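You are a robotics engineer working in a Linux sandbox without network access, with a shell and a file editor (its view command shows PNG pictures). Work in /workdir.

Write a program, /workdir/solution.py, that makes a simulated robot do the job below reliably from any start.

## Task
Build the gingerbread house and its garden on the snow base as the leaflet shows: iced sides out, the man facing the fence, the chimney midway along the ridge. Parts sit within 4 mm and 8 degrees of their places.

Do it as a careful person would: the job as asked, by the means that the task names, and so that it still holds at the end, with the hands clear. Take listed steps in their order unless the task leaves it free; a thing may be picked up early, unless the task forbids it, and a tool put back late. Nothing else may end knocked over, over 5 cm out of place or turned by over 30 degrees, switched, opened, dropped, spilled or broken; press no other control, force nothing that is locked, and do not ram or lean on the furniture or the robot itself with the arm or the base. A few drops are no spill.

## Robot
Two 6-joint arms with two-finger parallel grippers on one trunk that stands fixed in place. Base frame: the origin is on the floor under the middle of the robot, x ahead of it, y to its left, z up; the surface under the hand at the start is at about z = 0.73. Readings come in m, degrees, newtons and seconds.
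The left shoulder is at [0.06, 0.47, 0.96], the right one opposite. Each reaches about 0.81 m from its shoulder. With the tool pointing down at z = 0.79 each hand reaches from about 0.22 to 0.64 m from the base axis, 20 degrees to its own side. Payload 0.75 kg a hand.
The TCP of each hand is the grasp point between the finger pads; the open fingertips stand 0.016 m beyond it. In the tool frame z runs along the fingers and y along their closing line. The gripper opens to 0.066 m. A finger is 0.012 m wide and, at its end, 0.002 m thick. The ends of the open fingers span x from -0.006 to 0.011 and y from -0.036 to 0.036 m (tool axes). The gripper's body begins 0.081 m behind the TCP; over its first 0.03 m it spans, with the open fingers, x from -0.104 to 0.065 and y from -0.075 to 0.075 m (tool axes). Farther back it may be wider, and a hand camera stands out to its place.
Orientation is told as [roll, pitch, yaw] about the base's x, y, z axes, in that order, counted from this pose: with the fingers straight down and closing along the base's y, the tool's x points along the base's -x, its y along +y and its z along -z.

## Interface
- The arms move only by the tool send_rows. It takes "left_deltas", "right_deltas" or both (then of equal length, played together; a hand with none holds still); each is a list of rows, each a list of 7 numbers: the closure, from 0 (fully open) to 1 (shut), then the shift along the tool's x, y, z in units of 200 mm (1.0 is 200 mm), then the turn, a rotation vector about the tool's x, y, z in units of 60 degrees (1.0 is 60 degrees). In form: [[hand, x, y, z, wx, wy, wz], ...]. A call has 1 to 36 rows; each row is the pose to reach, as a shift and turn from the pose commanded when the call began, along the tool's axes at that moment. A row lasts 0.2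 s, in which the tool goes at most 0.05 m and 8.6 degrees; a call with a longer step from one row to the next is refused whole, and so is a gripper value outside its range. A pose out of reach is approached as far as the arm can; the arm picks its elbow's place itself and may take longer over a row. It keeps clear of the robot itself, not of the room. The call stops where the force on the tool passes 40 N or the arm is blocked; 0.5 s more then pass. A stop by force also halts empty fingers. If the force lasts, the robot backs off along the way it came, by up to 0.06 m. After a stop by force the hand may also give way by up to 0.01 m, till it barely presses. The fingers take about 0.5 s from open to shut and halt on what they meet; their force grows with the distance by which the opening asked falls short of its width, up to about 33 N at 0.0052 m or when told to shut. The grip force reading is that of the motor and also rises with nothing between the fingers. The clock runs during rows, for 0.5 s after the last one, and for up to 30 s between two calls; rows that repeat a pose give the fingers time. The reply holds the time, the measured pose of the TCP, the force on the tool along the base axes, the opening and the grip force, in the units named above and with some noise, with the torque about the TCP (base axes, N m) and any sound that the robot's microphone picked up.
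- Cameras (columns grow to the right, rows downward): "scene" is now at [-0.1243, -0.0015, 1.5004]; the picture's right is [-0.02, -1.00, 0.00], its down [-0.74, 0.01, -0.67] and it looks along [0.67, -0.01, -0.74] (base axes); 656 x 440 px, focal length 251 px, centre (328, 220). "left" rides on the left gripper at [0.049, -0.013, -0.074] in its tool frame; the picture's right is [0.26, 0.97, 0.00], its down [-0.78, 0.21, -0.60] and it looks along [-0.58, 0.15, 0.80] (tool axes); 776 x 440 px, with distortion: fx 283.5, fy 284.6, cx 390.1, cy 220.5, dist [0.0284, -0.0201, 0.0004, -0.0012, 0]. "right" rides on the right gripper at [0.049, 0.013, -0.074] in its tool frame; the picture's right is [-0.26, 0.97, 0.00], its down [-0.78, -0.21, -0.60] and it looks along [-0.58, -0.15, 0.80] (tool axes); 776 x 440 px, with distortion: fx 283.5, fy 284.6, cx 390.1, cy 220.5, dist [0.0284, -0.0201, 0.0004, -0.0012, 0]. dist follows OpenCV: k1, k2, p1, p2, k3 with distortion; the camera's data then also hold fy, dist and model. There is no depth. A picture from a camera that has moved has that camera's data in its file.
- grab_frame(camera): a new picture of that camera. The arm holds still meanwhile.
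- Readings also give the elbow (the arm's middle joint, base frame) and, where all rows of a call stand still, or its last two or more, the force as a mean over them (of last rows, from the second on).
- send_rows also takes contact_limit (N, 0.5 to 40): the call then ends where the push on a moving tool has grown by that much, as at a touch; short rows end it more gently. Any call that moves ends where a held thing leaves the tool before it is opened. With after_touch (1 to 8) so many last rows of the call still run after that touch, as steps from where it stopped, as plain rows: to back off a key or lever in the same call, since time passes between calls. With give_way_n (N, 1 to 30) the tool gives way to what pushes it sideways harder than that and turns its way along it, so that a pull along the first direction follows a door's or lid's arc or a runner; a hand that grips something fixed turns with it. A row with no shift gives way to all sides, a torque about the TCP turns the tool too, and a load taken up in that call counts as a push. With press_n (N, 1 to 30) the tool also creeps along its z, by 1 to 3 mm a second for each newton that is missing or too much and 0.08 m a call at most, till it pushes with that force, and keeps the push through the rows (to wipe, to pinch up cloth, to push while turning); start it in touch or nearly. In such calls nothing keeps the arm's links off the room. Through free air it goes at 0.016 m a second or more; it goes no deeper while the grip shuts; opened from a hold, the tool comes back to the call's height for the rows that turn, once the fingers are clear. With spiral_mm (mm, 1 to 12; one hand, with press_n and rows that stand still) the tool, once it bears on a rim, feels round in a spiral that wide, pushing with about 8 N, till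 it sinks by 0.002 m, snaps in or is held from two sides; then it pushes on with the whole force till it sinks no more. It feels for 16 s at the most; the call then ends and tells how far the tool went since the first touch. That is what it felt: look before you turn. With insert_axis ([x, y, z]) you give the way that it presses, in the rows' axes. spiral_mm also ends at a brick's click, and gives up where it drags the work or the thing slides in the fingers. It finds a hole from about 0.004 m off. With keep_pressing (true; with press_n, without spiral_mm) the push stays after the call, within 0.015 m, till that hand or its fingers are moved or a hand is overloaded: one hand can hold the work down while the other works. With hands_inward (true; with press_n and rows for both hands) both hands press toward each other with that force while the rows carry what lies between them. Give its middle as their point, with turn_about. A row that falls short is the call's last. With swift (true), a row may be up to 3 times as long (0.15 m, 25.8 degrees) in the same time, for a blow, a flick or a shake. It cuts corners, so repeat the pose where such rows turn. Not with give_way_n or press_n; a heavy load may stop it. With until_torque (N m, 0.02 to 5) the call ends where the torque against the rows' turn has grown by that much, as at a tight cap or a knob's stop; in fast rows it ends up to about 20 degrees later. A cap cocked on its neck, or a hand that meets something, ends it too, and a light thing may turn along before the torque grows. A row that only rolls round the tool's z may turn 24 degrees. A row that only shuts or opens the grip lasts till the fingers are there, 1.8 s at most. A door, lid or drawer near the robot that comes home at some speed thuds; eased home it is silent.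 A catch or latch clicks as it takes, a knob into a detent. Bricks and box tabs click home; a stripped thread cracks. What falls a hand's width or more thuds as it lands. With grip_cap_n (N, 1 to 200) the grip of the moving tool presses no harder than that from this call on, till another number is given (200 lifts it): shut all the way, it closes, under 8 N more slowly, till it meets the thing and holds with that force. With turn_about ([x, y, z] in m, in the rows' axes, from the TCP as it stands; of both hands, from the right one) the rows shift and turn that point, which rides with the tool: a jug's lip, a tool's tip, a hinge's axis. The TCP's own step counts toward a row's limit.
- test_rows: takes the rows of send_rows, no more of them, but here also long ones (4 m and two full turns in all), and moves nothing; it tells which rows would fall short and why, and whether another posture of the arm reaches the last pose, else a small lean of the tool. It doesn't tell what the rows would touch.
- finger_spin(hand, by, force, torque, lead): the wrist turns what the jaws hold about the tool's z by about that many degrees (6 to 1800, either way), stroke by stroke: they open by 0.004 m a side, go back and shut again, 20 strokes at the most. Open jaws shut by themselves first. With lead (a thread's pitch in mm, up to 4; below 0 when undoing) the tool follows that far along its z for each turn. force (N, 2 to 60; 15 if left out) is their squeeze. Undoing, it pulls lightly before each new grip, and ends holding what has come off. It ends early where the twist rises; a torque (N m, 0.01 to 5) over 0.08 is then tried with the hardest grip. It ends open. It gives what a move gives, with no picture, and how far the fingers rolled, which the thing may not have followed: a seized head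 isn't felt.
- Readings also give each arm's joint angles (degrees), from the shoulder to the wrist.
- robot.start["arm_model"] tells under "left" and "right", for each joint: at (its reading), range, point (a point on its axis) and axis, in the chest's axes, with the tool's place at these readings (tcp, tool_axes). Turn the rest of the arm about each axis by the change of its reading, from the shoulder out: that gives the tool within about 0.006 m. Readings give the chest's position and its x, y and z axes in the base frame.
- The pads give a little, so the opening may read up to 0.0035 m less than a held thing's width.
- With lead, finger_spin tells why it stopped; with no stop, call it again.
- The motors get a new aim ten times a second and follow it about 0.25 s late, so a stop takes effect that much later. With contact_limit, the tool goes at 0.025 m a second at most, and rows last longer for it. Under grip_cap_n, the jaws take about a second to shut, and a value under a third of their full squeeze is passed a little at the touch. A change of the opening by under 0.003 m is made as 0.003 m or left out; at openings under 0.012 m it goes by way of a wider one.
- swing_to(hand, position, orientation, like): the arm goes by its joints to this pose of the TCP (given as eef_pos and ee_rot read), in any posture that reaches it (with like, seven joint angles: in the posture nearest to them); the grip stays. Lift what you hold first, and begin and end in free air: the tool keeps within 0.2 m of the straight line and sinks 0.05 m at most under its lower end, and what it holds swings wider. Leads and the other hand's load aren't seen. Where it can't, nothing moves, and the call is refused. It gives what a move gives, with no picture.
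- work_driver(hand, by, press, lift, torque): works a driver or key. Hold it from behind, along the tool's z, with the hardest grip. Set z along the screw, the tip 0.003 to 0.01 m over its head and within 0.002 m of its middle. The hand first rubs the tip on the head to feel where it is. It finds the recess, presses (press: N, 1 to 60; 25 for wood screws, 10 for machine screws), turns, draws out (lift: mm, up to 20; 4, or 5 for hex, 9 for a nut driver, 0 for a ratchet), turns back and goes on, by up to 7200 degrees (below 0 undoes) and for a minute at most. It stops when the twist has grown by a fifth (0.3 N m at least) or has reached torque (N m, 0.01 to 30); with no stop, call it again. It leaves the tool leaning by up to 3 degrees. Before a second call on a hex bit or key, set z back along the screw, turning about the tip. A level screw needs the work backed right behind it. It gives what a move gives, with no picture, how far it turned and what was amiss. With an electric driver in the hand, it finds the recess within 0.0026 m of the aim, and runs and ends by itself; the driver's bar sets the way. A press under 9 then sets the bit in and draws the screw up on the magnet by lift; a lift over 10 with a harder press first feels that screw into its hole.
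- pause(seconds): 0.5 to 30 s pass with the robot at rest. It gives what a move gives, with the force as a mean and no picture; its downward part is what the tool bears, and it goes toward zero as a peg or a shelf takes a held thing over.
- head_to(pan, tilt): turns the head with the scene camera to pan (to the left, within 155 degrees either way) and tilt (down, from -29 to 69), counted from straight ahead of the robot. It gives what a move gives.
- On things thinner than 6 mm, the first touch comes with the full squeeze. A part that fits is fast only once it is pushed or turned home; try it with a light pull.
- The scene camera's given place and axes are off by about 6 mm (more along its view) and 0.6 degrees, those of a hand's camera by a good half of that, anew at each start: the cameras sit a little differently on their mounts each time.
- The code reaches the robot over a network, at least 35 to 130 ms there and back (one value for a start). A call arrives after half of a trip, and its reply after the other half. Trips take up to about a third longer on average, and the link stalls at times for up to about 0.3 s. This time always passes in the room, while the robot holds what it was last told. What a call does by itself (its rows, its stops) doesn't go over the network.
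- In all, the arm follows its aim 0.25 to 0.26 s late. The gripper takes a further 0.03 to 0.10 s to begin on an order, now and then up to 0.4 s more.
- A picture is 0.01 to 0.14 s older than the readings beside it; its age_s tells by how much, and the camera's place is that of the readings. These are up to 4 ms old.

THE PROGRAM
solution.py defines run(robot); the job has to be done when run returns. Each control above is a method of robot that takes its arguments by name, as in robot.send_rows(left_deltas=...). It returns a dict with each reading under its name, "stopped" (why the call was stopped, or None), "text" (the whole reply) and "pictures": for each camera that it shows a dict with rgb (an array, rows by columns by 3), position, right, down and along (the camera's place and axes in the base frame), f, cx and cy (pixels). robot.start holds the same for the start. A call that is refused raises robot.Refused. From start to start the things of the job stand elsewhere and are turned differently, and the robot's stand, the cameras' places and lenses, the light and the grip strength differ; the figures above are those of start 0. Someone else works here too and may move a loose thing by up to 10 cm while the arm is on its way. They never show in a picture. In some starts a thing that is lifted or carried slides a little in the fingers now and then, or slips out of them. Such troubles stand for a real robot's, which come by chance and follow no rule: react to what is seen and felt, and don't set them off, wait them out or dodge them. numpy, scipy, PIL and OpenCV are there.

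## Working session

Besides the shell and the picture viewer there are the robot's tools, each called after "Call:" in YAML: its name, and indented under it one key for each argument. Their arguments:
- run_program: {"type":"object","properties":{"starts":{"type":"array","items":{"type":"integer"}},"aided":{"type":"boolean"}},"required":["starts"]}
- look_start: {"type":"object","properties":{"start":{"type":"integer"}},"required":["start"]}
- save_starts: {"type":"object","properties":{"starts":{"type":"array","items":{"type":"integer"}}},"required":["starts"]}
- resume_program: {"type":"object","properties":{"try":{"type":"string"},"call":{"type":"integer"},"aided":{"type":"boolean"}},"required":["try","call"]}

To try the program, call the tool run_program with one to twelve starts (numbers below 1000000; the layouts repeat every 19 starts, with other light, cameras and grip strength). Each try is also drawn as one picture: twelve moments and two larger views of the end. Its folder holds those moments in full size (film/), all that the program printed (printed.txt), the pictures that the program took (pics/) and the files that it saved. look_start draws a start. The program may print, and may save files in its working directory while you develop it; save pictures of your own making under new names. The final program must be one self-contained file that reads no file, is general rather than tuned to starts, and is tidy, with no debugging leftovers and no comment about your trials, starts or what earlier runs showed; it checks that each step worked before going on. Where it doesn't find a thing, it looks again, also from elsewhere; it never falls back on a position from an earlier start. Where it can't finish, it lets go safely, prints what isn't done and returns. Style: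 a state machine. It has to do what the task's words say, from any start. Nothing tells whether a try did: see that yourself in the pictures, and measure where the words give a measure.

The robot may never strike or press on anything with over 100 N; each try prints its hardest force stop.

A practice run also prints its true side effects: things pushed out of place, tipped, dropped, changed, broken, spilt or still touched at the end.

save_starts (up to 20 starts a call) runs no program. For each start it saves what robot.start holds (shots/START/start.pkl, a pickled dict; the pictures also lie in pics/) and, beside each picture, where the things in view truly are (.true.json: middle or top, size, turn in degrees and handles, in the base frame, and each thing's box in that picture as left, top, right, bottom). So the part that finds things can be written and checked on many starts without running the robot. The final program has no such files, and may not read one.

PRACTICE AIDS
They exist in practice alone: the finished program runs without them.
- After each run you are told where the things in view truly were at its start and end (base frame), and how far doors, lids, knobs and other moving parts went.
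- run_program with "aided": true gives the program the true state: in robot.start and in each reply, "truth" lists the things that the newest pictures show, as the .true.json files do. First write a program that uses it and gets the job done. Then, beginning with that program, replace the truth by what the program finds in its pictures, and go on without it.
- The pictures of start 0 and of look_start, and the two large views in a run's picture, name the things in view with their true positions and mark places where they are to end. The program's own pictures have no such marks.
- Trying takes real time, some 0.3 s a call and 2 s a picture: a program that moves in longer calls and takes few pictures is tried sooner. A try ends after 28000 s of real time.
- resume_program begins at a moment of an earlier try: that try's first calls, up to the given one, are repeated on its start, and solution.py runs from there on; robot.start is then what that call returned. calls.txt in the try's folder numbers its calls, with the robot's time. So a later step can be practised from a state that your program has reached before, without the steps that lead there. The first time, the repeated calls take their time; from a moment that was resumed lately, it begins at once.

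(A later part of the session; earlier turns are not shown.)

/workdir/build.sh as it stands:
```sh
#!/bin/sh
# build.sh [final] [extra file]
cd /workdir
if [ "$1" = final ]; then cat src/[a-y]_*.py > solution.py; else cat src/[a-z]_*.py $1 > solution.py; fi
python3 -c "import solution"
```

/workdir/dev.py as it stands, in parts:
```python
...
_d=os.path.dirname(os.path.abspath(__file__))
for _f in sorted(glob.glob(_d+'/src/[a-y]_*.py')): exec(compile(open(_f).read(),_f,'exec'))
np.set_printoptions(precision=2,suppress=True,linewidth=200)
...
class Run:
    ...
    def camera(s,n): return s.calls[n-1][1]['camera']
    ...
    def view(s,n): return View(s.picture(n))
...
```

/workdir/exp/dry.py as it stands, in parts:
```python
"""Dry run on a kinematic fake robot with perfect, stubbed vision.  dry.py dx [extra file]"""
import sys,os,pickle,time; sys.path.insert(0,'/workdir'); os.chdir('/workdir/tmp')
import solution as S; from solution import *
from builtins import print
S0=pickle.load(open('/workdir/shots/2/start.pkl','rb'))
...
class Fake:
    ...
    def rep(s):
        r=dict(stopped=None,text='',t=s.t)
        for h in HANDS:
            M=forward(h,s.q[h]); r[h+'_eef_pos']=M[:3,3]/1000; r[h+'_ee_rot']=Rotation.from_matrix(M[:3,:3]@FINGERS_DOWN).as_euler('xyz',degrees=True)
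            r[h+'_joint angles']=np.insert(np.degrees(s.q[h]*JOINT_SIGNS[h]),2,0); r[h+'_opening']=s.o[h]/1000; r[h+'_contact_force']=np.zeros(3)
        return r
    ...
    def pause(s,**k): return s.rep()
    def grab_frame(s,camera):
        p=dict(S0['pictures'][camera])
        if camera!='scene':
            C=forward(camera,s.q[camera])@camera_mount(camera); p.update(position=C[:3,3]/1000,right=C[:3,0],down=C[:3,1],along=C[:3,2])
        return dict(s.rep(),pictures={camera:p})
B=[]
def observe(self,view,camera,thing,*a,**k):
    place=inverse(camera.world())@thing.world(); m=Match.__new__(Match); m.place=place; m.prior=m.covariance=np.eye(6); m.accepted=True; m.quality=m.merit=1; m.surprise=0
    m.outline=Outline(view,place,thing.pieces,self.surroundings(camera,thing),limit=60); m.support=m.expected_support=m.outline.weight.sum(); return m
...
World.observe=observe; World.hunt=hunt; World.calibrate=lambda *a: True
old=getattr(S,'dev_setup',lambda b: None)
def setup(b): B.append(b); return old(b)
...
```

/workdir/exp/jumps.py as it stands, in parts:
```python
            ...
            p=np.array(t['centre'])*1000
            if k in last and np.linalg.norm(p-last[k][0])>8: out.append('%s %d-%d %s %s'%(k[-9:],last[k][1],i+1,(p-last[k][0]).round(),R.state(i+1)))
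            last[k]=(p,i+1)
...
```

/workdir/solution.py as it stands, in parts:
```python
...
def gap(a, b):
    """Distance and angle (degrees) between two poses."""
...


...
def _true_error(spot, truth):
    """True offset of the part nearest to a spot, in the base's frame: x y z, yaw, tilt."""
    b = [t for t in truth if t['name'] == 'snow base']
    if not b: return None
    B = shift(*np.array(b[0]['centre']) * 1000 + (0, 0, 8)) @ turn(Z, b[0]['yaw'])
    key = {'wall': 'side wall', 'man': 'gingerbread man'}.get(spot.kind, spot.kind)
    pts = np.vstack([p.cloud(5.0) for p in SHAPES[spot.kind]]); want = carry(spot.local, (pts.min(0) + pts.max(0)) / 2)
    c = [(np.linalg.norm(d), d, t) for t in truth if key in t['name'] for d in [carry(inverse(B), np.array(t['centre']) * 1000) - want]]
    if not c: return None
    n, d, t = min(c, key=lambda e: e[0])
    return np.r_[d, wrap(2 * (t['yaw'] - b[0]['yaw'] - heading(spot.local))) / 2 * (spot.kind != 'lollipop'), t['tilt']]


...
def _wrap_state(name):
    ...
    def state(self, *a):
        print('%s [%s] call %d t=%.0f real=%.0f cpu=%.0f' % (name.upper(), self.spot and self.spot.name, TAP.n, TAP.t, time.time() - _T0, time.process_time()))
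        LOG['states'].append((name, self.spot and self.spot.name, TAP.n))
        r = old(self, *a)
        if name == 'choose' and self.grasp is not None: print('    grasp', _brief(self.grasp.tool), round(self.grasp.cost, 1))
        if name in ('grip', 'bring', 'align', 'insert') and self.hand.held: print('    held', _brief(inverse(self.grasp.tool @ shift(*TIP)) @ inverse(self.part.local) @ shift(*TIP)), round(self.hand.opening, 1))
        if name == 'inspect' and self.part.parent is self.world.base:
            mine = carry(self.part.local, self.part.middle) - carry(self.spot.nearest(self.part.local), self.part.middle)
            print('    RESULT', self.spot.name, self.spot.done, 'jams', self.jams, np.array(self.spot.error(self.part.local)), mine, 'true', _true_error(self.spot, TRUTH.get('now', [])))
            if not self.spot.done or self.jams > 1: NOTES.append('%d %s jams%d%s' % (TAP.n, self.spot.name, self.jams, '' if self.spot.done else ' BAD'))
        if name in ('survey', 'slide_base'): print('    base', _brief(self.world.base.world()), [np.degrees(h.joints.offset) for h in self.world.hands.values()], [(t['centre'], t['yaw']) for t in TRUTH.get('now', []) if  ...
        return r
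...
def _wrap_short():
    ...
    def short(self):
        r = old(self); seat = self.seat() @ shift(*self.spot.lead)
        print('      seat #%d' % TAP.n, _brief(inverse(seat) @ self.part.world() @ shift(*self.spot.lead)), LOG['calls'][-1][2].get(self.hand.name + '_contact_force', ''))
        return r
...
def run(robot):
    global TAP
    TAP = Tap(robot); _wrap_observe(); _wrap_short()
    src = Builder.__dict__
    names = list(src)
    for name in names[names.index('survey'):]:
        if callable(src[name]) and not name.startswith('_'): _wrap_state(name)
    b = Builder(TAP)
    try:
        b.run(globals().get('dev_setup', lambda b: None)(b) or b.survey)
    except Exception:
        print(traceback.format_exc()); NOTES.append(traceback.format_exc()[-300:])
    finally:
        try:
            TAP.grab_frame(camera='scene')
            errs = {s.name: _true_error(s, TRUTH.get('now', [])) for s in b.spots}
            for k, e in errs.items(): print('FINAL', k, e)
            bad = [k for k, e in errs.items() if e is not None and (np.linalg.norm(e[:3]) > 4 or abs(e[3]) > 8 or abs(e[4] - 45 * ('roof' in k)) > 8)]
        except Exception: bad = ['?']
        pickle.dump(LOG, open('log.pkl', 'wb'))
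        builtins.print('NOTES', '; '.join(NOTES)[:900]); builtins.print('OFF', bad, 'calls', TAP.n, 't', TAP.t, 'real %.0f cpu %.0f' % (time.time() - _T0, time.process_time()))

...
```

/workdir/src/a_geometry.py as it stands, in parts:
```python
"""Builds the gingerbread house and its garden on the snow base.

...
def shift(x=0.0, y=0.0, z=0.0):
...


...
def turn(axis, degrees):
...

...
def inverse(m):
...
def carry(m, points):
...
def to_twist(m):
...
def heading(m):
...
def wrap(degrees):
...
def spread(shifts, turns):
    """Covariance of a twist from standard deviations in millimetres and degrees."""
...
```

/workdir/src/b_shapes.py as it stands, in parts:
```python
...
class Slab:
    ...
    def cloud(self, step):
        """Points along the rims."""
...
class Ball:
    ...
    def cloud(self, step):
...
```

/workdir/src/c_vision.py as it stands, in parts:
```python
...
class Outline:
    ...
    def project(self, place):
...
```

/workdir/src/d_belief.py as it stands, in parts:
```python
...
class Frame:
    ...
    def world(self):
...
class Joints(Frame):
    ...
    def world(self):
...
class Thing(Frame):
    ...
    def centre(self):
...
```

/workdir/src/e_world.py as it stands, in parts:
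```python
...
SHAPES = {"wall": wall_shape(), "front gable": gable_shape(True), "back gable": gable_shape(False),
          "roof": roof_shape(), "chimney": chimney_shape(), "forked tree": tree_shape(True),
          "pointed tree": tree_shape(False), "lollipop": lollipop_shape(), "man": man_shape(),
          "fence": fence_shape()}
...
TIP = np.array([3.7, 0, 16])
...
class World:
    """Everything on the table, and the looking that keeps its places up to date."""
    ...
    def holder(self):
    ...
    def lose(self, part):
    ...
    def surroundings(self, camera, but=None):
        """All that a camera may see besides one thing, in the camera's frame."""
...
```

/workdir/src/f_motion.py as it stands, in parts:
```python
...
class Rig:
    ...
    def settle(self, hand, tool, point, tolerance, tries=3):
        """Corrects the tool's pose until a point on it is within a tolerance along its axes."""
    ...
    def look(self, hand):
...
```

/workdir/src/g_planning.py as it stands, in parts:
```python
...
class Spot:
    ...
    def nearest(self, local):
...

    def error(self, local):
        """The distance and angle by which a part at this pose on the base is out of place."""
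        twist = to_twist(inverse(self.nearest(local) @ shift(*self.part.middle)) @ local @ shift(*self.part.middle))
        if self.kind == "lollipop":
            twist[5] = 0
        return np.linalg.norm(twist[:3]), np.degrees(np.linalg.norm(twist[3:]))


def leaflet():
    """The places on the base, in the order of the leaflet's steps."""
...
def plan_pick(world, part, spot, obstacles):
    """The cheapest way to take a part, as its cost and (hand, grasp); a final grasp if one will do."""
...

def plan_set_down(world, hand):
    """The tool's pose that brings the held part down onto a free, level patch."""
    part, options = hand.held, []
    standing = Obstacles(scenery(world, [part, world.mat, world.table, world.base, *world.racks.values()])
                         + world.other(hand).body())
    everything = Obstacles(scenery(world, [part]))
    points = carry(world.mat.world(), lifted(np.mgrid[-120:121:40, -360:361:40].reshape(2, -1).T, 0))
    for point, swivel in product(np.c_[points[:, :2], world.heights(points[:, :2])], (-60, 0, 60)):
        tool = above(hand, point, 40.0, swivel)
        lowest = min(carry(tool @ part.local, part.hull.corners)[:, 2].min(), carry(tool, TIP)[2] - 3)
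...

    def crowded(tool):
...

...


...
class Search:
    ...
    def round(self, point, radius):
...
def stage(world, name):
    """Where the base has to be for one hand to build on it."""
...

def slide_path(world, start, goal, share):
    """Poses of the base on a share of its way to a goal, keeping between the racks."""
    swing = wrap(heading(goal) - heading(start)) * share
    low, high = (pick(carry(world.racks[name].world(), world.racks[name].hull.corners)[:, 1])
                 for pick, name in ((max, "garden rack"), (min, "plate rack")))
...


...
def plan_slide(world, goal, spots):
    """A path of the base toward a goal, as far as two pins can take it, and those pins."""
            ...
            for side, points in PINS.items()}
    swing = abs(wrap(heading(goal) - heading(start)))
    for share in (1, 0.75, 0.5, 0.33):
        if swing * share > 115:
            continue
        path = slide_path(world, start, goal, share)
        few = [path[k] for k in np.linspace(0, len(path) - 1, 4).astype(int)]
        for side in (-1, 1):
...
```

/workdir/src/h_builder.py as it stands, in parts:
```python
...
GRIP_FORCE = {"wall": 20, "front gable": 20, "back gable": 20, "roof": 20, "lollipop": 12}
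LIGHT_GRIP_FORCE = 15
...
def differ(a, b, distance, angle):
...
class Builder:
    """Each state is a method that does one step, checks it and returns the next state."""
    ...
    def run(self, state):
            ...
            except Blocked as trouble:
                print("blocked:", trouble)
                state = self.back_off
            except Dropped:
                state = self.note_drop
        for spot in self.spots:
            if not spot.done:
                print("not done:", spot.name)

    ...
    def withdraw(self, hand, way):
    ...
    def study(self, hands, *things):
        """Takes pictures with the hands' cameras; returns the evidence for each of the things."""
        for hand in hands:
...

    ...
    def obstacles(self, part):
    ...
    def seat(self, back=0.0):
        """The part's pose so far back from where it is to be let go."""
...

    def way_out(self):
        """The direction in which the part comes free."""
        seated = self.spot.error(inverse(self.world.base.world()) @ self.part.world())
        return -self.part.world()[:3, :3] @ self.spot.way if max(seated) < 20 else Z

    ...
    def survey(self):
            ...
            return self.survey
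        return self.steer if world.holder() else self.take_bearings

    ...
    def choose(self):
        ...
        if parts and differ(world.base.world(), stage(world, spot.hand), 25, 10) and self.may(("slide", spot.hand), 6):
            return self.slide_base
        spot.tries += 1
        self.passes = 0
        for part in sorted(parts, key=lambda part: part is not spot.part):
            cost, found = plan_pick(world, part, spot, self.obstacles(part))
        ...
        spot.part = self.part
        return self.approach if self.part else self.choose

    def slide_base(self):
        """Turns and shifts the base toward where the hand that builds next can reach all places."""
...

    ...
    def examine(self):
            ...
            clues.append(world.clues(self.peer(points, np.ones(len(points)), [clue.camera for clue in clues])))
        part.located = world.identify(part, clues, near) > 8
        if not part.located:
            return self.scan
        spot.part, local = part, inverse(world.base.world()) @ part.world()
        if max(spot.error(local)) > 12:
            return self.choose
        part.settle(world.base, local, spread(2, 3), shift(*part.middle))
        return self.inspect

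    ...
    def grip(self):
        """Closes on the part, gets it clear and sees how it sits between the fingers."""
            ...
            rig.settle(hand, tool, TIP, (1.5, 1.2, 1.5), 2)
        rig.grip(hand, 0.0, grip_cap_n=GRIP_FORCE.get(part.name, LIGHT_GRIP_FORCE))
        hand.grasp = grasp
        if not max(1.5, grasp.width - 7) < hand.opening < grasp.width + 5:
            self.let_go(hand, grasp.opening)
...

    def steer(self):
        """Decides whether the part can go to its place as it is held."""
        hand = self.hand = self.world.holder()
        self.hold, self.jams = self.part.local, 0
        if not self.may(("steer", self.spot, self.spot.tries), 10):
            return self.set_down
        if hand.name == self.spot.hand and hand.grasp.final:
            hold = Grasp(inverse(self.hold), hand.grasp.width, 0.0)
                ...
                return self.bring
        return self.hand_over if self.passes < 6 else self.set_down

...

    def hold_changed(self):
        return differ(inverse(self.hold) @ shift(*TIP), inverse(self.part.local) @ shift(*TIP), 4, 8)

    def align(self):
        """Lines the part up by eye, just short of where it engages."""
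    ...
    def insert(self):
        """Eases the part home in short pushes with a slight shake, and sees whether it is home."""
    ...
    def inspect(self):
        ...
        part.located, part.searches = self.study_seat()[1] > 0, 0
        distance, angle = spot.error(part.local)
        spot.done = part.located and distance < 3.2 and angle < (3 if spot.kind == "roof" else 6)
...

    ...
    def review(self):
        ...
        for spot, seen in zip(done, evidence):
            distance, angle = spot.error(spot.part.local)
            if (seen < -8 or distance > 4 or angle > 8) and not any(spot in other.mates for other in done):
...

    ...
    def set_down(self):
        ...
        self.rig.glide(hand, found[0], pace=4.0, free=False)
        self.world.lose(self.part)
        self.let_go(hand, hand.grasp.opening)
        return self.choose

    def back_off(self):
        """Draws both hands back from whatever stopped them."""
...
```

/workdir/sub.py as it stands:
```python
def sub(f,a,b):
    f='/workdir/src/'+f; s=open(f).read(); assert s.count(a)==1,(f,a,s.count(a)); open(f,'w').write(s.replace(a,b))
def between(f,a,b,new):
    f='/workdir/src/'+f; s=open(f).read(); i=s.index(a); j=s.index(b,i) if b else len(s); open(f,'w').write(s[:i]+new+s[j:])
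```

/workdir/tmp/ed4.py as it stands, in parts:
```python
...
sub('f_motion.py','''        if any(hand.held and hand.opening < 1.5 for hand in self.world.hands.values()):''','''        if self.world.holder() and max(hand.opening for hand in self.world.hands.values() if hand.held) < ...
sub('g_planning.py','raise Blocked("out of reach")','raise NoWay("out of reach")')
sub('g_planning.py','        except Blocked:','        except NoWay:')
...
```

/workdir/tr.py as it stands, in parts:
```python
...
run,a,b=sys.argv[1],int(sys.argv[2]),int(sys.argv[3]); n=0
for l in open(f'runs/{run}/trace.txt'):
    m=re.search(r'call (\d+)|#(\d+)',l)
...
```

```bash
cd /workdir && cat > tmp/ed5.py <<'EOF'
import sys; sys.path.insert(0,'/workdir')
from sub import *
H='h_builder.py'
between(H,'        for part in sorted(parts, key=lambda part: part is not spot.part):','    def slide_base','''        plans = [(*plan_pick(world, part, spot, self.obstacles(part)), part) for part in parts]
        _, found, part = min(plans, key=lambda plan: plan[0] - 50 * (plan[2] is spot.part), default=(0, None, None))
        if found is None:
            return self.choose
        spot.part, self.part, (self.hand, self.grasp) = part, part, found
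        return self.approach

''')
sub(H,'''        rig.grip(hand, 0.0, grip_cap_n=GRIP_FORCE.get(part.name, LIGHT_GRIP_FORCE))
        hand.grasp = grasp
''','''        hand.held, hand.grasp = giver and part, grasp
        with suppress(Blocked):
            rig.grip(hand, 0.0, grip_cap_n=GRIP_FORCE.get(part.name, LIGHT_GRIP_FORCE))
''')
sub(H,'''        hand = self.world.holder()
        self.world.lose(hand.held)
        hand.held = None
        self.withdraw(hand, 25 * Z)
''','''        self.world.lose(self.part)
        for hand in self.world.hands.values():
            hand.held = None
        self.withdraw(self.hand, 25 * Z)
''')
sub(H,'''        spot.part, local = part, inverse(world.base.world()) @ part.world()
        if max(spot.error(local)) > 12:
            return self.choose
        part.settle(world.base, local, spread(2, 3), shift(*part.middle))
''','''        if max(spot.error(part, world.base)) > 12:
            return self.choose
        part.settle(world.base, inverse(world.base.world()) @ part.world(), spread(2, 3), shift(*part.middle))
        spot.part = part
''')
sub(H,'''        seated = self.spot.error(inverse(self.world.base.world()) @ self.part.world())
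        return -self.part.world()[:3, :3] @ self.spot.way if max(seated) < 20 else Z''','''        seated = max(self.spot.error(self.part, self.world.base)) < 20
        return -self.part.world()[:3, :3] @ self.spot.way if seated else Z''')
sub(H,'distance, angle = spot.error(part.local)','distance, angle = spot.error(part, self.world.base)')
sub(H,'distance, angle = spot.error(spot.part.local)','distance, angle = spot.error(spot.part, world.base)')
between('g_planning.py','    def error(self, local):','        if self.kind == "lollipop":','''    def error(self, part, base):
        """The distance and angle by which a part is out of this place."""
        local = inverse(base.world()) @ part.world()
        twist = to_twist(inverse(self.nearest(local) @ shift(*part.middle)) @ local @ shift(*part.middle))
''')
EOF
python3 tmp/ed5.py
cat > src/z_dev.py <<'EOF'
# ================================================================ development recorder
import pickle, time, traceback, sys, builtins, io, zlib, base64
np.set_printoptions(precision=1, suppress=True, linewidth=200)
LOG = dict(calls=[], obs=[], states=[], snaps={})
TRUTH = {}
NOTES = []
_T0 = time.time()
_out = None


def print(*a, **k):
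    global _out
    if _out is None: _out = open('trace.txt', 'w')
    builtins.print(*a, file=_out, flush=True)
    if a and str(a[0]).startswith(('blocked', 'not done')): NOTES.append('%s %s' % (TAP.n, ' '.join(map(str, a)).replace('blocked: ', '')[:34]))


class Tap:
    def __init__(s, robot):
        s.robot, s.start, s.Refused, s.n, s.t = robot, robot.start, robot.Refused, 0, 0
        LOG['start'] = s.strip(robot.start)

    def strip(s, r):
        r = dict(r)
        if r.get('pictures'): r['pictures'] = {c: {k: v for k, v in p.items() if k != 'rgb'} for c, p in r['pictures'].items()}
        return r

    def __getattr__(s, name):
        if name.startswith('__'): raise AttributeError(name)
        def f(**kw):
            r = getattr(s.robot, name)(**kw); s.n += 1; s.t = r.get('t', s.t)
            LOG['calls'].append((name, kw, s.strip(r)))
            if name == 'grab_frame': LAST[kw['camera']] = s.n
            if r.get('truth'): TRUTH['now'] = r['truth']; TRUTH['n'] = s.n
            if r.get('stopped'): print('   STOP', s.n, r['stopped'])
            for l in r.get('text', '').split('\n'):
                if 'heard' in l: print('   TEXT', s.n, l); NOTES.append('%d %s' % (s.n, l[7:22]))
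            return r
        return f


LAST = {}
def _brief(M): return np.r_[M[:3, 3], np.degrees(to_twist(M)[3:])]
def _who(sight): return getattr(sight, 'name', 'scene')


def _true_error(spot, truth):
    """True offset of the part nearest to a spot, in the base's frame: x y z, yaw, tilt."""
    b = [t for t in truth if t['name'] == 'snow base']
    if not b: return None
    B = shift(*np.array(b[0]['centre']) * 1000 + (0, 0, 8)) @ turn(Z, b[0]['yaw'])
    key = {'wall': 'side wall', 'man': 'gingerbread man'}.get(spot.kind, spot.kind)
    pts = np.vstack([p.cloud(5.0) for p in SHAPES[spot.kind]]); want = carry(spot.local, (pts.min(0) + pts.max(0)) / 2)
    c = [(np.linalg.norm(d), d, t) for t in truth if key in t['name'] for d in [carry(inverse(B), np.array(t['centre']) * 1000) - want]]
    if not c: return None
    n, d, t = min(c, key=lambda e: e[0])
    if spot.kind == 'lollipop' and n > 190: return None
    return np.r_[d, wrap(2 * (t['yaw'] - b[0]['yaw'] - heading(spot.local))) / 2 * (spot.kind != 'lollipop'), t['tilt']]


def _wrap_observe():
    old_match, old, old_hunt, old_id = World.match, World.observe, World.hunt, World.identify
    seen = {}
    def match(self, sight, thing, slack=0.0):
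        m = old_match(self, sight, thing, slack); seen.setdefault(_who(sight), []).append(m); return m
    def observe(self, sights, thing, *a, **k):
        seen.clear()
        before = [inverse(s.camera.world()) @ thing.world() for s in sights]
        e = old(self, sights, thing, *a, **k); text = ''
        for s, b in zip(sights, before):
            now = inverse(s.camera.world()) @ thing.world(); ms = seen.get(_who(s))
            if not ms: continue
            m = min(ms[::-1], key=lambda m: gap(m.place, now)[0] + gap(m.place, now)[1] - m.evidence / 10)
            if m.expected_support < 1: continue
            d = _brief(inverse(b @ shift(*thing.middle)) @ m.place @ shift(*thing.middle))
            text += ' | #%d%s e%.0f q%.2f s%.0f z%.1f d%.1f/%.1f' % (LAST.get(_who(s), 0), _who(s)[0], m.evidence, m.quality, m.expected_support, m.surprise, np.linalg.norm(d[:3]), np.linalg.norm(d[3:]))
            px = m.outline.project(m.place)[0] if len(m.outline.points) else np.zeros((0, 2))
            LOG['obs'].append(dict(n=LAST.get(_who(s), 0), name=thing.name, px=px.astype(np.float16), fit=getattr(m, 'fitting', None), place=m.place, before=b, ok=e > 0 and m.evidence > 0))
        if text: print('      %s %s%s' % (thing.name, 'ok' if e > 0 else 'NO', text))
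        return e
    def identify(self, part, clues, near):
        e = old_id(self, part, clues, near); print('    identify', part.name, 'near', near, 'e%.0f' % e, part.centre(), part.world()[:3, 2] * 10, _truth_of(part)); return e
    World.match, World.observe, World.identify = match, observe, identify


def _truth_of(part):
    key = {'wall': 'side wall', 'man': 'gingerbread man'}.get(part.name, part.name)
    c = [(np.linalg.norm(np.array(t['centre']) * 1000 - part.centre()), k, t) for k, t in enumerate(TRUTH.get('now', [])) if key in t['name']]
    return 'true %s %s %s' % (np.array(min(c)[2]['centre']) * 1000, min(c)[2]['yaw'], min(c)[2]['tilt']) if c else ''


def _statics(world):
    out = {}
    for k, t in enumerate(world.things + [world.table, world.backdrop]): out['p%d' % k] = t.pieces; out['h%d' % k] = t.hull
    return out


def _snapshot(b):
    ids = {id(v): k for k, v in _statics(b.world).items()}
    for s in (*b.world.hands.values(), b.world.head):
        if s.view is not None: ids[id(s.view)] = 'v' + _who(s)
    class P(pickle.Pickler):
        def persistent_id(s, o): return 'none' if isinstance(o, Clues) else 'robot' if o is b.rig.robot else ids.get(id(o))
    f = io.BytesIO(); P(f).dump((b.__dict__, dict(LAST))); return zlib.compress(f.getvalue())


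def restore(data, robot, view=lambda who, n: None):
    table = dict(_statics(World()), robot=robot, none=None)
    class U(pickle.Unpickler):
        def persistent_load(s, k): return table.get(k)
        def find_class(s, m, n): return globals()[n] if n in globals() and m not in ('builtins',) and not m.startswith('numpy') else super().find_class(m, n)
    b = Builder.__new__(Builder); b.__dict__, last = U(io.BytesIO(zlib.decompress(data))).load()
    for s in (*b.world.hands.values(), b.world.head): s.view = view(_who(s), last.get(_who(s)))
    return b


def _wrap_state(name):
    old = getattr(Builder, name)
    def state(self, *a):
        print('%s [%s] call %d t=%.0f real=%.0f cpu=%.0f' % (name.upper(), self.spot and self.spot.name, TAP.n, TAP.t, time.time() - _T0, time.process_time()))
        LOG['states'].append((name, self.spot and self.spot.name, TAP.n))
        if name in ('choose', 'steer', 'back_off', 'examine', 'scan', 'inspect', 'post') and not globals().get('DRY'): LOG['snaps'].setdefault((TAP.n, name), _snapshot(self))
        if name in ('note_drop', 'hand_over', 'set_down', 'press') or name == 'survey' and TAP.n: NOTES.append('%d %s %s' % (TAP.n, name[:4], self.part and self.part.name[:5]))
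        r = old(self, *a)
        if r and r.__name__ == 'approach': print('    grasp', self.hand.name, _brief(self.grasp.tool), round(self.grasp.cost, 1), 'final' * self.grasp.final, self.part.centre())
        if name in ('grip', 'post', 'align', 'insert') and self.hand.held: print('    held', _brief(inverse(self.hand.grasp.tool @ shift(*TIP)) @ inverse(self.part.local) @ shift(*TIP)), round(self.hand.opening, 1))
        if name == 'inspect' and self.part.parent is self.world.base:
            mine = carry(self.part.local, self.part.middle) - carry(self.spot.nearest(self.part.local), self.part.middle)
            print('    RESULT', self.spot.name, self.spot.done, 'jams', self.jams, np.array(self.spot.error(self.part, self.world.base)), mine, 'true', _true_error(self.spot, TRUTH.get('now', [])))
            if not self.spot.done or self.jams > 2: NOTES.append('%d %s j%d%s' % (TAP.n, self.spot.name[:10], self.jams, '' if self.spot.done else ' BAD'))
        if name == 'review': print('    errors', [(s.name[:9], *np.round(s.error(s.part, self.world.base), 1).tolist()) for s in self.spots if s.part])
        if name in ('take_bearings', 'slide_base'): print('    base', _brief(self.world.base.world()), [(t['centre'], t['yaw']) for t in TRUTH.get('now', []) if 'base' in t['name']][:1])
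        if TAP.n > globals().get('MAX_CALLS', 1600): return None
        return r
    state.__name__ = name
    setattr(Builder, name, state)


def _wrap_short():
    old = Builder.short_of_seat
    def short(self):
        r = old(self); seat = self.seat() @ shift(*self.spot.lead)
        print('      seat #%d' % TAP.n, _brief(inverse(seat) @ self.part.world() @ shift(*self.spot.lead)), LOG['calls'][-1][2].get(self.hand.name + '_contact_force', ''))
        return r
    Builder.short_of_seat = short


def run(robot):
    global TAP
    TAP = Tap(robot); _wrap_observe(); _wrap_short()
    src = Builder.__dict__
    names = list(src)
    for name in names[names.index('survey'):]:
        if callable(src[name]) and not name.startswith('_'): _wrap_state(name)
    if 'RESUME' in globals():
        b = restore(base64.b64decode(RESUME[0]), TAP); first = getattr(b, RESUME[1])
        for h in b.world.hands.values(): b.rig.look(h)
    else:
        b = Builder(TAP); first = b.survey
    try:
        b.run(globals().get('dev_setup', lambda b: None)(b) or first)
    except Exception:
        print(traceback.format_exc()); NOTES.append(traceback.format_exc()[-300:])
    finally:
        try:
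            TAP.grab_frame(camera='scene')
            errs = {s.name: _true_error(s, TRUTH.get('now', [])) for s in b.spots}
            for k, e in errs.items(): print('FINAL', k, e)
            bad = [k[:10] for k, e in errs.items() if e is not None and (np.linalg.norm(e[:3]) > 4 or abs(e[3]) > 8 or abs(e[4] - 45 * ('roof' in k)) > 8)]
        except Exception: bad = ['?']
        pickle.dump(LOG, open('log.pkl', 'wb'))
        builtins.print('NOTES', '; '.join(NOTES)[-700:]); builtins.print('OFF', bad, 'calls', TAP.n, 't', TAP.t, 'real %.0f cpu %.0f' % (time.time() - _T0, time.process_time()))
EOF
python3 - <<'EOF'
s=open('/workdir/exp/dry.py').read()
i=s.index('def observe(')
s=s[:i]+'''S.DRY=True
def observe(self,sights,thing,*a,**k): return 20.0
def hunt(self,sights,thing,*a,**k):
    if thing is self.base: self.mat.local=shift(484+dx,32,738); thing.local=shift(-35,-35,16)@turn(Z,yaw)
    return 20.0
World.observe=observe; World.hunt=hunt; World.calibrate=lambda *a: True
World.match=lambda *a: SimpleNamespace(evidence=20.0)
class FakeClues:
    def __init__(s,w,sight): s.view=sight.view; s.camera=sight.camera.world(); s.solids=w.surroundings(sight.camera)
    def blobs(s,c,l): return [(500,B[0].part.centre())]
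World.clues=lambda w,sight: FakeClues(w,sight)
LYING=len(sys.argv)>3
def identify(w,part,clues,near):
    if LYING and part.name=='lollipop':
        k=[p for p in w.parts if p.name=='lollipop'].index(part)
        part.settle(w.mat,(shift(185,-330,3.5)@turn(Z,70) if k else shift(140,-225,11.5)@turn(Z,-100))@turn(Y,81),spread(1,1))
    part.strayed=True
    return 20.0
World.identify=identify
old=getattr(S,'dev_setup',lambda b: None)
def setup(b): B.append(b); return old(b)
S.dev_setup=setup
S.run(Fake())
'''
open('/workdir/exp/dry.py','w').write(s)
s=open('/workdir/dev.py').read()
s=s.replace("src/[a-y]_*.py","src/[a-z]_*.py")
s=s[:s.index('PIECES=')]+'''    def snaps(s): return list(s.L['snaps'])
    def builder(s,n,name=None):
        key=[k for k in s.L['snaps'] if k[0]<=n and name in (None,k[1])][-1]
        return restore(s.L['snaps'][key],None,lambda who,k: s.view(k) if k else None)
print=builtins.print
np.set_printoptions(precision=2,suppress=True,linewidth=200)
'''
open('/workdir/dev.py','w').write(s)
EOF
./build.sh && time python3 exp/dry.py 0 -117 lying; grep -v "seat #\|held" tmp/trace.txt | cut -c1-130 | tail -90
```

```text
NOTES 507 not done: right lollipop
OFF [] calls 508 t 657.7999999999997 real 30 cpu 31
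CHOOSE [left lollipop] call 382 t=507 real=18 cpu=18
BEGIN_SEARCH [left lollipop] call 382 t=507 real=18 cpu=18
SCAN [left lollipop] call 384 t=511 real=18 cpu=18
EXAMINE [left lollipop] call 386 t=516 real=18 cpu=19
    identify lollipop near [ 629.  -251.   772.5] e20 [ 661.1 -319.8  737.8] [3.4 9.3 1.6] 
CHOOSE [left lollipop] call 390 t=524 real=19 cpu=19
    grasp right [ -5.3  -0.    9.3   0.  130.    0. ] 2.0 final [ 628.  -170.1  745.8]
APPROACH [left lollipop] call 390 t=524 real=19 cpu=20
GRIP [left lollipop] call 394 t=529 real=19 cpu=20
STEER [left lollipop] call 399 t=534 real=20 cpu=20
BRING [left lollipop] call 399 t=534 real=20 cpu=20
POST [left lollipop] call 402 t=543 real=20 cpu=21
HOLD_CHANGED [left lollipop] call 405 t=546 real=21 cpu=22
ALIGN [left lollipop] call 405 t=546 real=21 cpu=22
HOLD_CHANGED [left lollipop] call 408 t=548 real=21 cpu=22
INSERT [left lollipop] call 409 t=548 real=21 cpu=22
TRUE_UP [left lollipop] call 413 t=553 real=21 cpu=22
RELEASE [left lollipop] call 413 t=553 real=21 cpu=22
INSPECT [left lollipop] call 415 t=555 real=21 cpu=22
    RESULT left lollipop True jams 1 [0. 0.] [0. 0. 0.] true None
CHOOSE [left lollipop] call 417 t=555 real=21 cpu=22
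CHOOSE [right lollipop] call 417 t=555 real=22 cpu=23
CHOOSE [right lollipop] call 417 t=555 real=23 cpu=24
CHOOSE [right lollipop] call 417 t=555 real=23 cpu=24
CHOOSE [right lollipop] call 417 t=555 real=24 cpu=25
CHOOSE [right lollipop] call 417 t=555 real=25 cpu=26
CHOOSE [right lollipop] call 417 t=555 real=26 cpu=27
CHOOSE [right lollipop] call 417 t=555 real=26 cpu=27
    grasp right [-2.3 54.3 -0.  89.9 -3.9 -3.9] 0.4 final [ 563.  -224.   771.5]
APPROACH [man] call 417 t=555 real=26 cpu=27
GRIP [man] call 421 t=562 real=27 cpu=28
STEER [man] call 426 t=567 real=27 cpu=28
BRING [man] call 426 t=567 real=27 cpu=28
POST [man] call 428 t=572 real=27 cpu=28
HOLD_CHANGED [man] call 431 t=575 real=27 cpu=28
ALIGN [man] call 431 t=575 real=27 cpu=28
HOLD_CHANGED [man] call 434 t=576 real=27 cpu=28
INSERT [man] call 437 t=578 real=27 cpu=28
RELEASE [man] call 441 t=582 real=27 cpu=28
INSPECT [man] call 443 t=585 real=27 cpu=28
    RESULT man True jams 1 [0. 0.] [0. 0. 0.] true None
CHOOSE [man] call 445 t=585 real=27 cpu=28
    grasp right [-5.1 28.6 -0.  89.9  3.9  3.9] 0.1 final [ 368. -232.  760.]
APPROACH [left fence] call 445 t=585 real=28 cpu=29
GRIP [left fence] call 450 t=589 real=28 cpu=29
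STEER [left fence] call 455 t=594 real=28 cpu=29
BRING [left fence] call 455 t=594 real=28 cpu=29
POST [left fence] call 457 t=597 real=28 cpu=29
HOLD_CHANGED [left fence] call 460 t=599 real=28 cpu=29
ALIGN [left fence] call 460 t=599 real=28 cpu=29
HOLD_CHANGED [left fence] call 463 t=600 real=28 cpu=29
INSERT [left fence] call 464 t=601 real=28 cpu=29
RELEASE [left fence] call 468 t=605 real=28 cpu=29
INSPECT [left fence] call 470 t=608 real=28 cpu=29
    RESULT left fence True jams 1 [0. 0.] [0. 0. 0.] true None
CHOOSE [left fence] call 472 t=608 real=28 cpu=29
    grasp right [   5.1   28.6   -0.    -5.4 -124.7  124.7] 0.1 final [ 368. -330.  760.]
APPROACH [right fence] call 472 t=608 real=28 cpu=29
GRIP [right fence] call 477 t=617 real=28 cpu=29
STEER [right fence] call 482 t=623 real=28 cpu=29
BRING [right fence] call 482 t=623 real=28 cpu=29
POST [right fence] call 484 t=626 real=28 cpu=29
HOLD_CHANGED [right fence] call 487 t=631 real=29 cpu=30
ALIGN [right fence] call 487 t=631 real=29 cpu=30
HOLD_CHANGED [right fence] call 490 t=632 real=29 cpu=30
INSERT [right fence] call 491 t=633 real=29 cpu=30
RELEASE [right fence] call 495 t=637 real=29 cpu=30
INSPECT [right fence] call 497 t=640 real=29 cpu=30
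    RESULT right fence True jams 1 [0. 0.] [0. 0. 0.] true None
CHOOSE [right fence] call 499 t=640 real=29 cpu=30
REVIEW [None] call 499 t=640 real=29 cpu=30
    errors [('left wall', 0.0, 0.0), ('right wal', 0.0, 0.0), ('back gabl', 0.0, 0.0), ('front gab', 0.0, 0.0), ('left roof', 0.0,
FINISH [None] call 505 t=650 real=30 cpu=31
not done: right lollipop
FINAL left wall None
FINAL right wall None
FINAL back gable None
FINAL front gable None
FINAL left roof panel None
FINAL right roof panel None
FINAL chimney None
FINAL left forked tree half None
FINAL right forked tree half None
FINAL left pointed tree half None
FINAL right pointed tree half None
FINAL left lollipop None
FINAL right lollipop None
FINAL man None
FINAL left fence None
FINAL right fence None
real	0m30.388s
user	0m30.827s
sys	0m0.232s
```

```bash
cd /workdir && python3 - <<'EOF'
from sub import *
H='h_builder.py'
t='''    def hold_changed(self):
        return differ(inverse(self.hold) @ shift(*TIP), inverse(self.part.local) @ shift(*TIP), 4, 8)

'''
sub(H,t,'')
sub(H,'    def way_out(self):',t+'    def way_out(self):')
EOF
./build.sh; for a in "-100 -60" "50 170" "0 40" "-50 100"; do python3 exp/dry.py $a; done; cp -r src old/src_016
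```

```text
NOTES 
OFF [] calls 532 t 659.5999999999999 real 25 cpu 25
NOTES 
OFF [] calls 531 t 688.2999999999998 real 25 cpu 26
NOTES 
OFF [] calls 549 t 709.0999999999999 real 26 cpu 27
RANGE left [ 15. -19.  73.   0. 127.  15.]
RANGE left [ 15. -19.  71.   0. 128.  15.]
RANGE left [ 15. -18.  69.   0. 129.  15.]
RANGE left [ 15. -17.  67.   0. 130.  15.]
RANGE left [ 15. -17.  66.   0. 131.  15.]
RANGE right [-15. -19.  73.  -0. 127. -15.]
RANGE right [-15. -19.  71.  -0. 128. -15.]
RANGE right [-15. -18.  69.  -0. 129. -15.]
RANGE right [-15. -17.  67.  -0. 130. -15.]
RANGE right [-15. -17.  66.  -0. 131. -15.]
RANGE left [ 15. -17.  68.  -1. 129.  17.]
RANGE left [ 14. -16.  70.  -2. 127.  20.]
RANGE right [-14. -16.  66.   1. 130. -16.]
RANGE right [-13. -14.  66.   2. 129. -19.]
RANGE right [-12. -11.  66.   3. 128. -23.]
RANGE right [-10.  -9.  65.   4. 126. -28.]
NOTES 1228 set_ forke; 1252 hand forke; 1267 hand forke; 1282 hand forke; 1297 hand forke; 1312 hand forke; 1327 hand forke; 1342 set_ forke; 1367 hand forke; 1382 hand forke; 1397 hand forke; 1412 hand forke; 1428 hand forke; 1443 hand forke; 1459 set_ forke; 1482 hand forke; 1496 hand forke; 1513 hand forke; 1529 hand forke; 1544 hand forke; 1559 hand forke; 1575 set_ forke; 1598 hand forke; 1605 not done: right roof panel; 1605 not done: chimney; 1605 not done: right forked tree half; 1605 not done: left pointed tree half; 1605 not done: right pointed tree half; 1605 not done: left lollipop; 1605 not done: right lollipop; 1605 not done: man; 1605 not done: left fence; 1605 not done: right fence
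OFF [] calls 1606 t 2400.0000000000055 real 94 cpu 95
```

```bash
cd /workdir && grep -n "base \|SLIDE\|blocked\|CHOOSE\|HAND\|SET" tmp/trace.txt | cut -c1-120 | head -40
```

```text
3:    base [399.  -3. 754.   0.   0. 100.] []
4:CHOOSE [None] call 18 t=33 real=0 cpu=1
5:SLIDE_BASE [left wall] call 18 t=33 real=0 cpu=1
6:blocked: the base is out of reach
8:CHOOSE [left wall] call 20 t=37 real=1 cpu=1
9:SLIDE_BASE [left wall] call 20 t=37 real=1 cpu=1
10:blocked: the base is out of reach
12:CHOOSE [left wall] call 22 t=41 real=1 cpu=2
13:SLIDE_BASE [left wall] call 22 t=41 real=1 cpu=2
14:blocked: the base is out of reach
16:CHOOSE [left wall] call 24 t=45 real=1 cpu=2
17:SLIDE_BASE [left wall] call 24 t=45 real=1 cpu=2
18:blocked: the base is out of reach
20:CHOOSE [left wall] call 26 t=50 real=2 cpu=2
21:SLIDE_BASE [left wall] call 26 t=50 real=2 cpu=2
22:blocked: the base is out of reach
24:CHOOSE [left wall] call 28 t=54 real=2 cpu=3
25:SLIDE_BASE [left wall] call 28 t=54 real=2 cpu=3
26:blocked: the base is out of reach
28:CHOOSE [left wall] call 30 t=58 real=3 cpu=3
49:CHOOSE [left wall] call 56 t=91 real=3 cpu=4
70:CHOOSE [right wall] call 83 t=118 real=4 cpu=5
94:CHOOSE [back gable] call 115 t=160 real=6 cpu=6
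118:CHOOSE [front gable] call 146 t=202 real=6 cpu=7
139:CHOOSE [left roof panel] call 173 t=233 real=8 cpu=8
145:HAND_OVER [right roof panel] call 183 t=245 real=8 cpu=9
151:HAND_OVER [right roof panel] call 198 t=267 real=9 cpu=9
157:HAND_OVER [right roof panel] call 213 t=285 real=10 cpu=10
163:HAND_OVER [right roof panel] call 228 t=304 real=10 cpu=11
169:HAND_OVER [right roof panel] call 244 t=330 real=12 cpu=12
175:HAND_OVER [right roof panel] call 259 t=352 real=12 cpu=13
181:SET_DOWN [right roof panel] call 274 t=372 real=13 cpu=14
182:CHOOSE [right roof panel] call 279 t=390 real=15 cpu=15
187:CHOOSE [right roof panel] call 288 t=408 real=16 cpu=16
193:HAND_OVER [right roof panel] call 297 t=419 real=16 cpu=16
199:HAND_OVER [right roof panel] call 311 t=436 real=17 cpu=17
205:HAND_OVER [right roof panel] call 326 t=456 real=18 cpu=18
211:HAND_OVER [right roof panel] call 341 t=477 real=18 cpu=19
217:HAND_OVER [right roof panel] call 356 t=495 real=19 cpu=20
223:HAND_OVER [right roof panel] call 371 t=514 real=20 cpu=20
```

```bash
cd /workdir && cat > tmp/q.py <<'EOF'
from dev import *
def trial(mat,base):
    w=World(); w.mat.local=mat; w.base.located=True; w.base.local=inverse(mat)@base; spots=leaflet(); out=[]
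    for h in ('left','right'):
        for k in range(5):
            if not differ(w.base.world(),stage(w,h),25,10): break
            try: path,pins=plan_slide(w,stage(w,h),spots)
            except Blocked: out.append('X'); break
            w.base.local=inverse(mat)@path[-1]; out.append('%.0f(%.1f)'%(heading(path[-1]),pins[0].cost+pins[1].cost))
        for s in spots[:6]:
            s.done=True; s.part=next(p for p in w.parts if p.name==s.kind); s.part=SimpleNamespace(local=s.local,hull=s.part.hull)
    return out
for k in range(19):
    T=json.load(open(f'shots/{k}/pics/000_scene.true.json')); T=T if isinstance(T,list) else T.get('things',T)
    b=[t for t in T if 'base' in t['name']][0]; wl=min([t for t in T if 'wall' in t['name']],key=lambda t:t['centre'][0])
    mat=shift(wl['centre'][0]*1000+125,wl['centre'][1]*1000-300,738)
    print(k,mat[:2,3],b['centre'][:2],b['yaw'],trial(mat,shift(*np.array(b['centre'])*1000+(0,0,8))@turn(Z,b['yaw'])))
for yaw in range(0,360,30): print(yaw,trial(shift(484,32,738),shift(450,0,754)@turn(Z,yaw)))
EOF
python3 - <<'EOF'
exec(open('/workdir/tmp/q.py').read())
EOF
```

```text
0 [482.  35.] [0.443, 0.009] 50.0 ['4(3.9)', '-90(8.1)', '-38(3.5)']
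1 [532.  35.] [0.52, 0.006] -64.0 ['-90(1.7)', '-38(4.0)']
2 [482.  35.] [0.449, -0.002] -117.0 ['-90(1.0)', '-38(3.5)']
3 [534.  27.] [0.546, 0.036] 90.0 ['31(6.5)', '-9(3.6)', '-90(6.7)', '-38(3.9)']
4 [532.  35.] [0.471, 0.028] -131.0 ['-90(0.9)', '-38(4.0)']
5 [482.  35.] [0.412, -0.055] 6.0 ['-90(5.1)', '-38(3.5)']
6 [482.  35.] [0.371, 0.117] -88.0 ['-90(0.9)', '-38(3.5)']
7 [382.  35.] [0.4, 0.073] -50.0 ['-90(1.2)', '-38(3.5)']
8 [482.  35.] [0.489, 0.014] -22.0 ['-90(4.2)', '-38(3.5)']
9 [482.  35.] [0.5, 0.067] 6.0 ['-90(12.5)', '-38(3.5)']
10 [482.  35.] [0.434, 0.023] -25.0 ['-90(3.2)', '-38(3.5)']
11 [482.  35.] [0.449, 0.089] -38.0 ['-90(5.0)', '-38(3.5)']
12 [482.  35.] [0.444, 0.048] -80.0 ['-90(1.0)', '-38(3.5)']
13 [432.  35.] [0.366, -0.037] 178.0 ['-90(3.1)', '-38(3.5)']
14 [482.  35.] [0.464, 0.005] 27.0 ['-32(9.3)', '-90(5.5)', '-38(3.5)']
15 [382.  35.] [0.401, 0.109] -90.0 ['-38(3.9)']
16 [481.  34.] [0.419, 0.002] -128.0 ['-90(1.1)', '-38(3.5)']
17 [432.  35.] [0.42, -0.001] -113.0 ['-90(1.2)', '-38(3.5)']
18 [482.  35.] [0.451, 0.016] -172.0 ['-90(3.2)', '-38(3.5)']
0 ['-90(4.7)', '-38(3.5)']
30 ['-30(7.2)', '-90(5.2)', '-38(3.5)']
60 ['10(3.2)', '-90(8.5)', '-38(3.5)']
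90 ['31(2.5)', '-30(4.2)', '-90(5.3)', '-38(3.5)']
120 ['X', '68(4.5)', '33(12.4)', '-38(10.5)']
150 ['-120(8.6)', '-90(0.9)', '-38(3.5)']
180 ['-90(4.1)', '-38(3.5)']
210 ['-90(2.5)', '-38(3.5)']
240 ['-90(1.0)', '-38(3.5)']
270 ['-90(1.0)', '-38(3.5)']
300 ['-90(1.0)', '-38(3.5)']
330 ['-90(2.5)', '-38(3.5)']
```

```bash
cd /workdir && python3 - <<'EOF'
from sub import *
G='g_planning.py'
sub(G,'''def slide_path(world, start, goal, share):
    """Poses of the base on a share of its way to a goal, keeping between the racks."""
    swing = wrap(heading(goal) - heading(start)) * share
''','''def slide_path(world, start, goal, swing):
    """Poses of the base on its way to a goal's position, turning by a swing and keeping between the racks."""
''')
sub(G,'''    swing = abs(wrap(heading(goal) - heading(start)))
    for share in (1, 0.75, 0.5, 0.33):
        if swing * share > 115:
            continue
        path = slide_path(world, start, goal, share)
''','''    wanted = wrap(heading(goal) - heading(start))
    for share in (1, 0.75, 0.5, 0.33, 0.2, -0.4):
        if abs(wanted * share) > 115 or share < 0 and abs(wanted) < 130:
            continue
        path = slide_path(world, start, goal, wanted * share)
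''')
EOF
sed -i 's/^for k in range(19):/for k in (0,3):/; s/range(0,360,30)/range(90,150,10)/' tmp/q.py; python3 -c "exec(open('/workdir/tmp/q.py').read())"; ./build.sh
```

```text
0 [482.  35.] [0.443, 0.009] 50.0 ['4(3.9)', '-90(8.1)', '-38(3.5)']
3 [534.  27.] [0.546, 0.036] 90.0 ['31(6.5)', '-9(3.6)', '-90(6.7)', '-38(3.9)']
90 ['54(1.0)', '6(2.9)', '-90(8.2)', '-38(3.5)']
100 ['134(7.8)', '80(7.9)', '24(2.6)', '-14(3.1)', '-90(6.4)', '-38(3.5)']
110 ['142(10.3)', '-154(12.7)', '-90(1.2)', '-38(3.5)']
120 ['60(3.5)', '10(2.7)', '-90(8.5)', '-38(3.5)']
130 ['74(4.0)', '20(2.7)', '-16(3.1)', '-90(6.1)', '-38(3.5)']
140 ['-123(12.9)', '-90(0.9)', '-38(3.5)']
```

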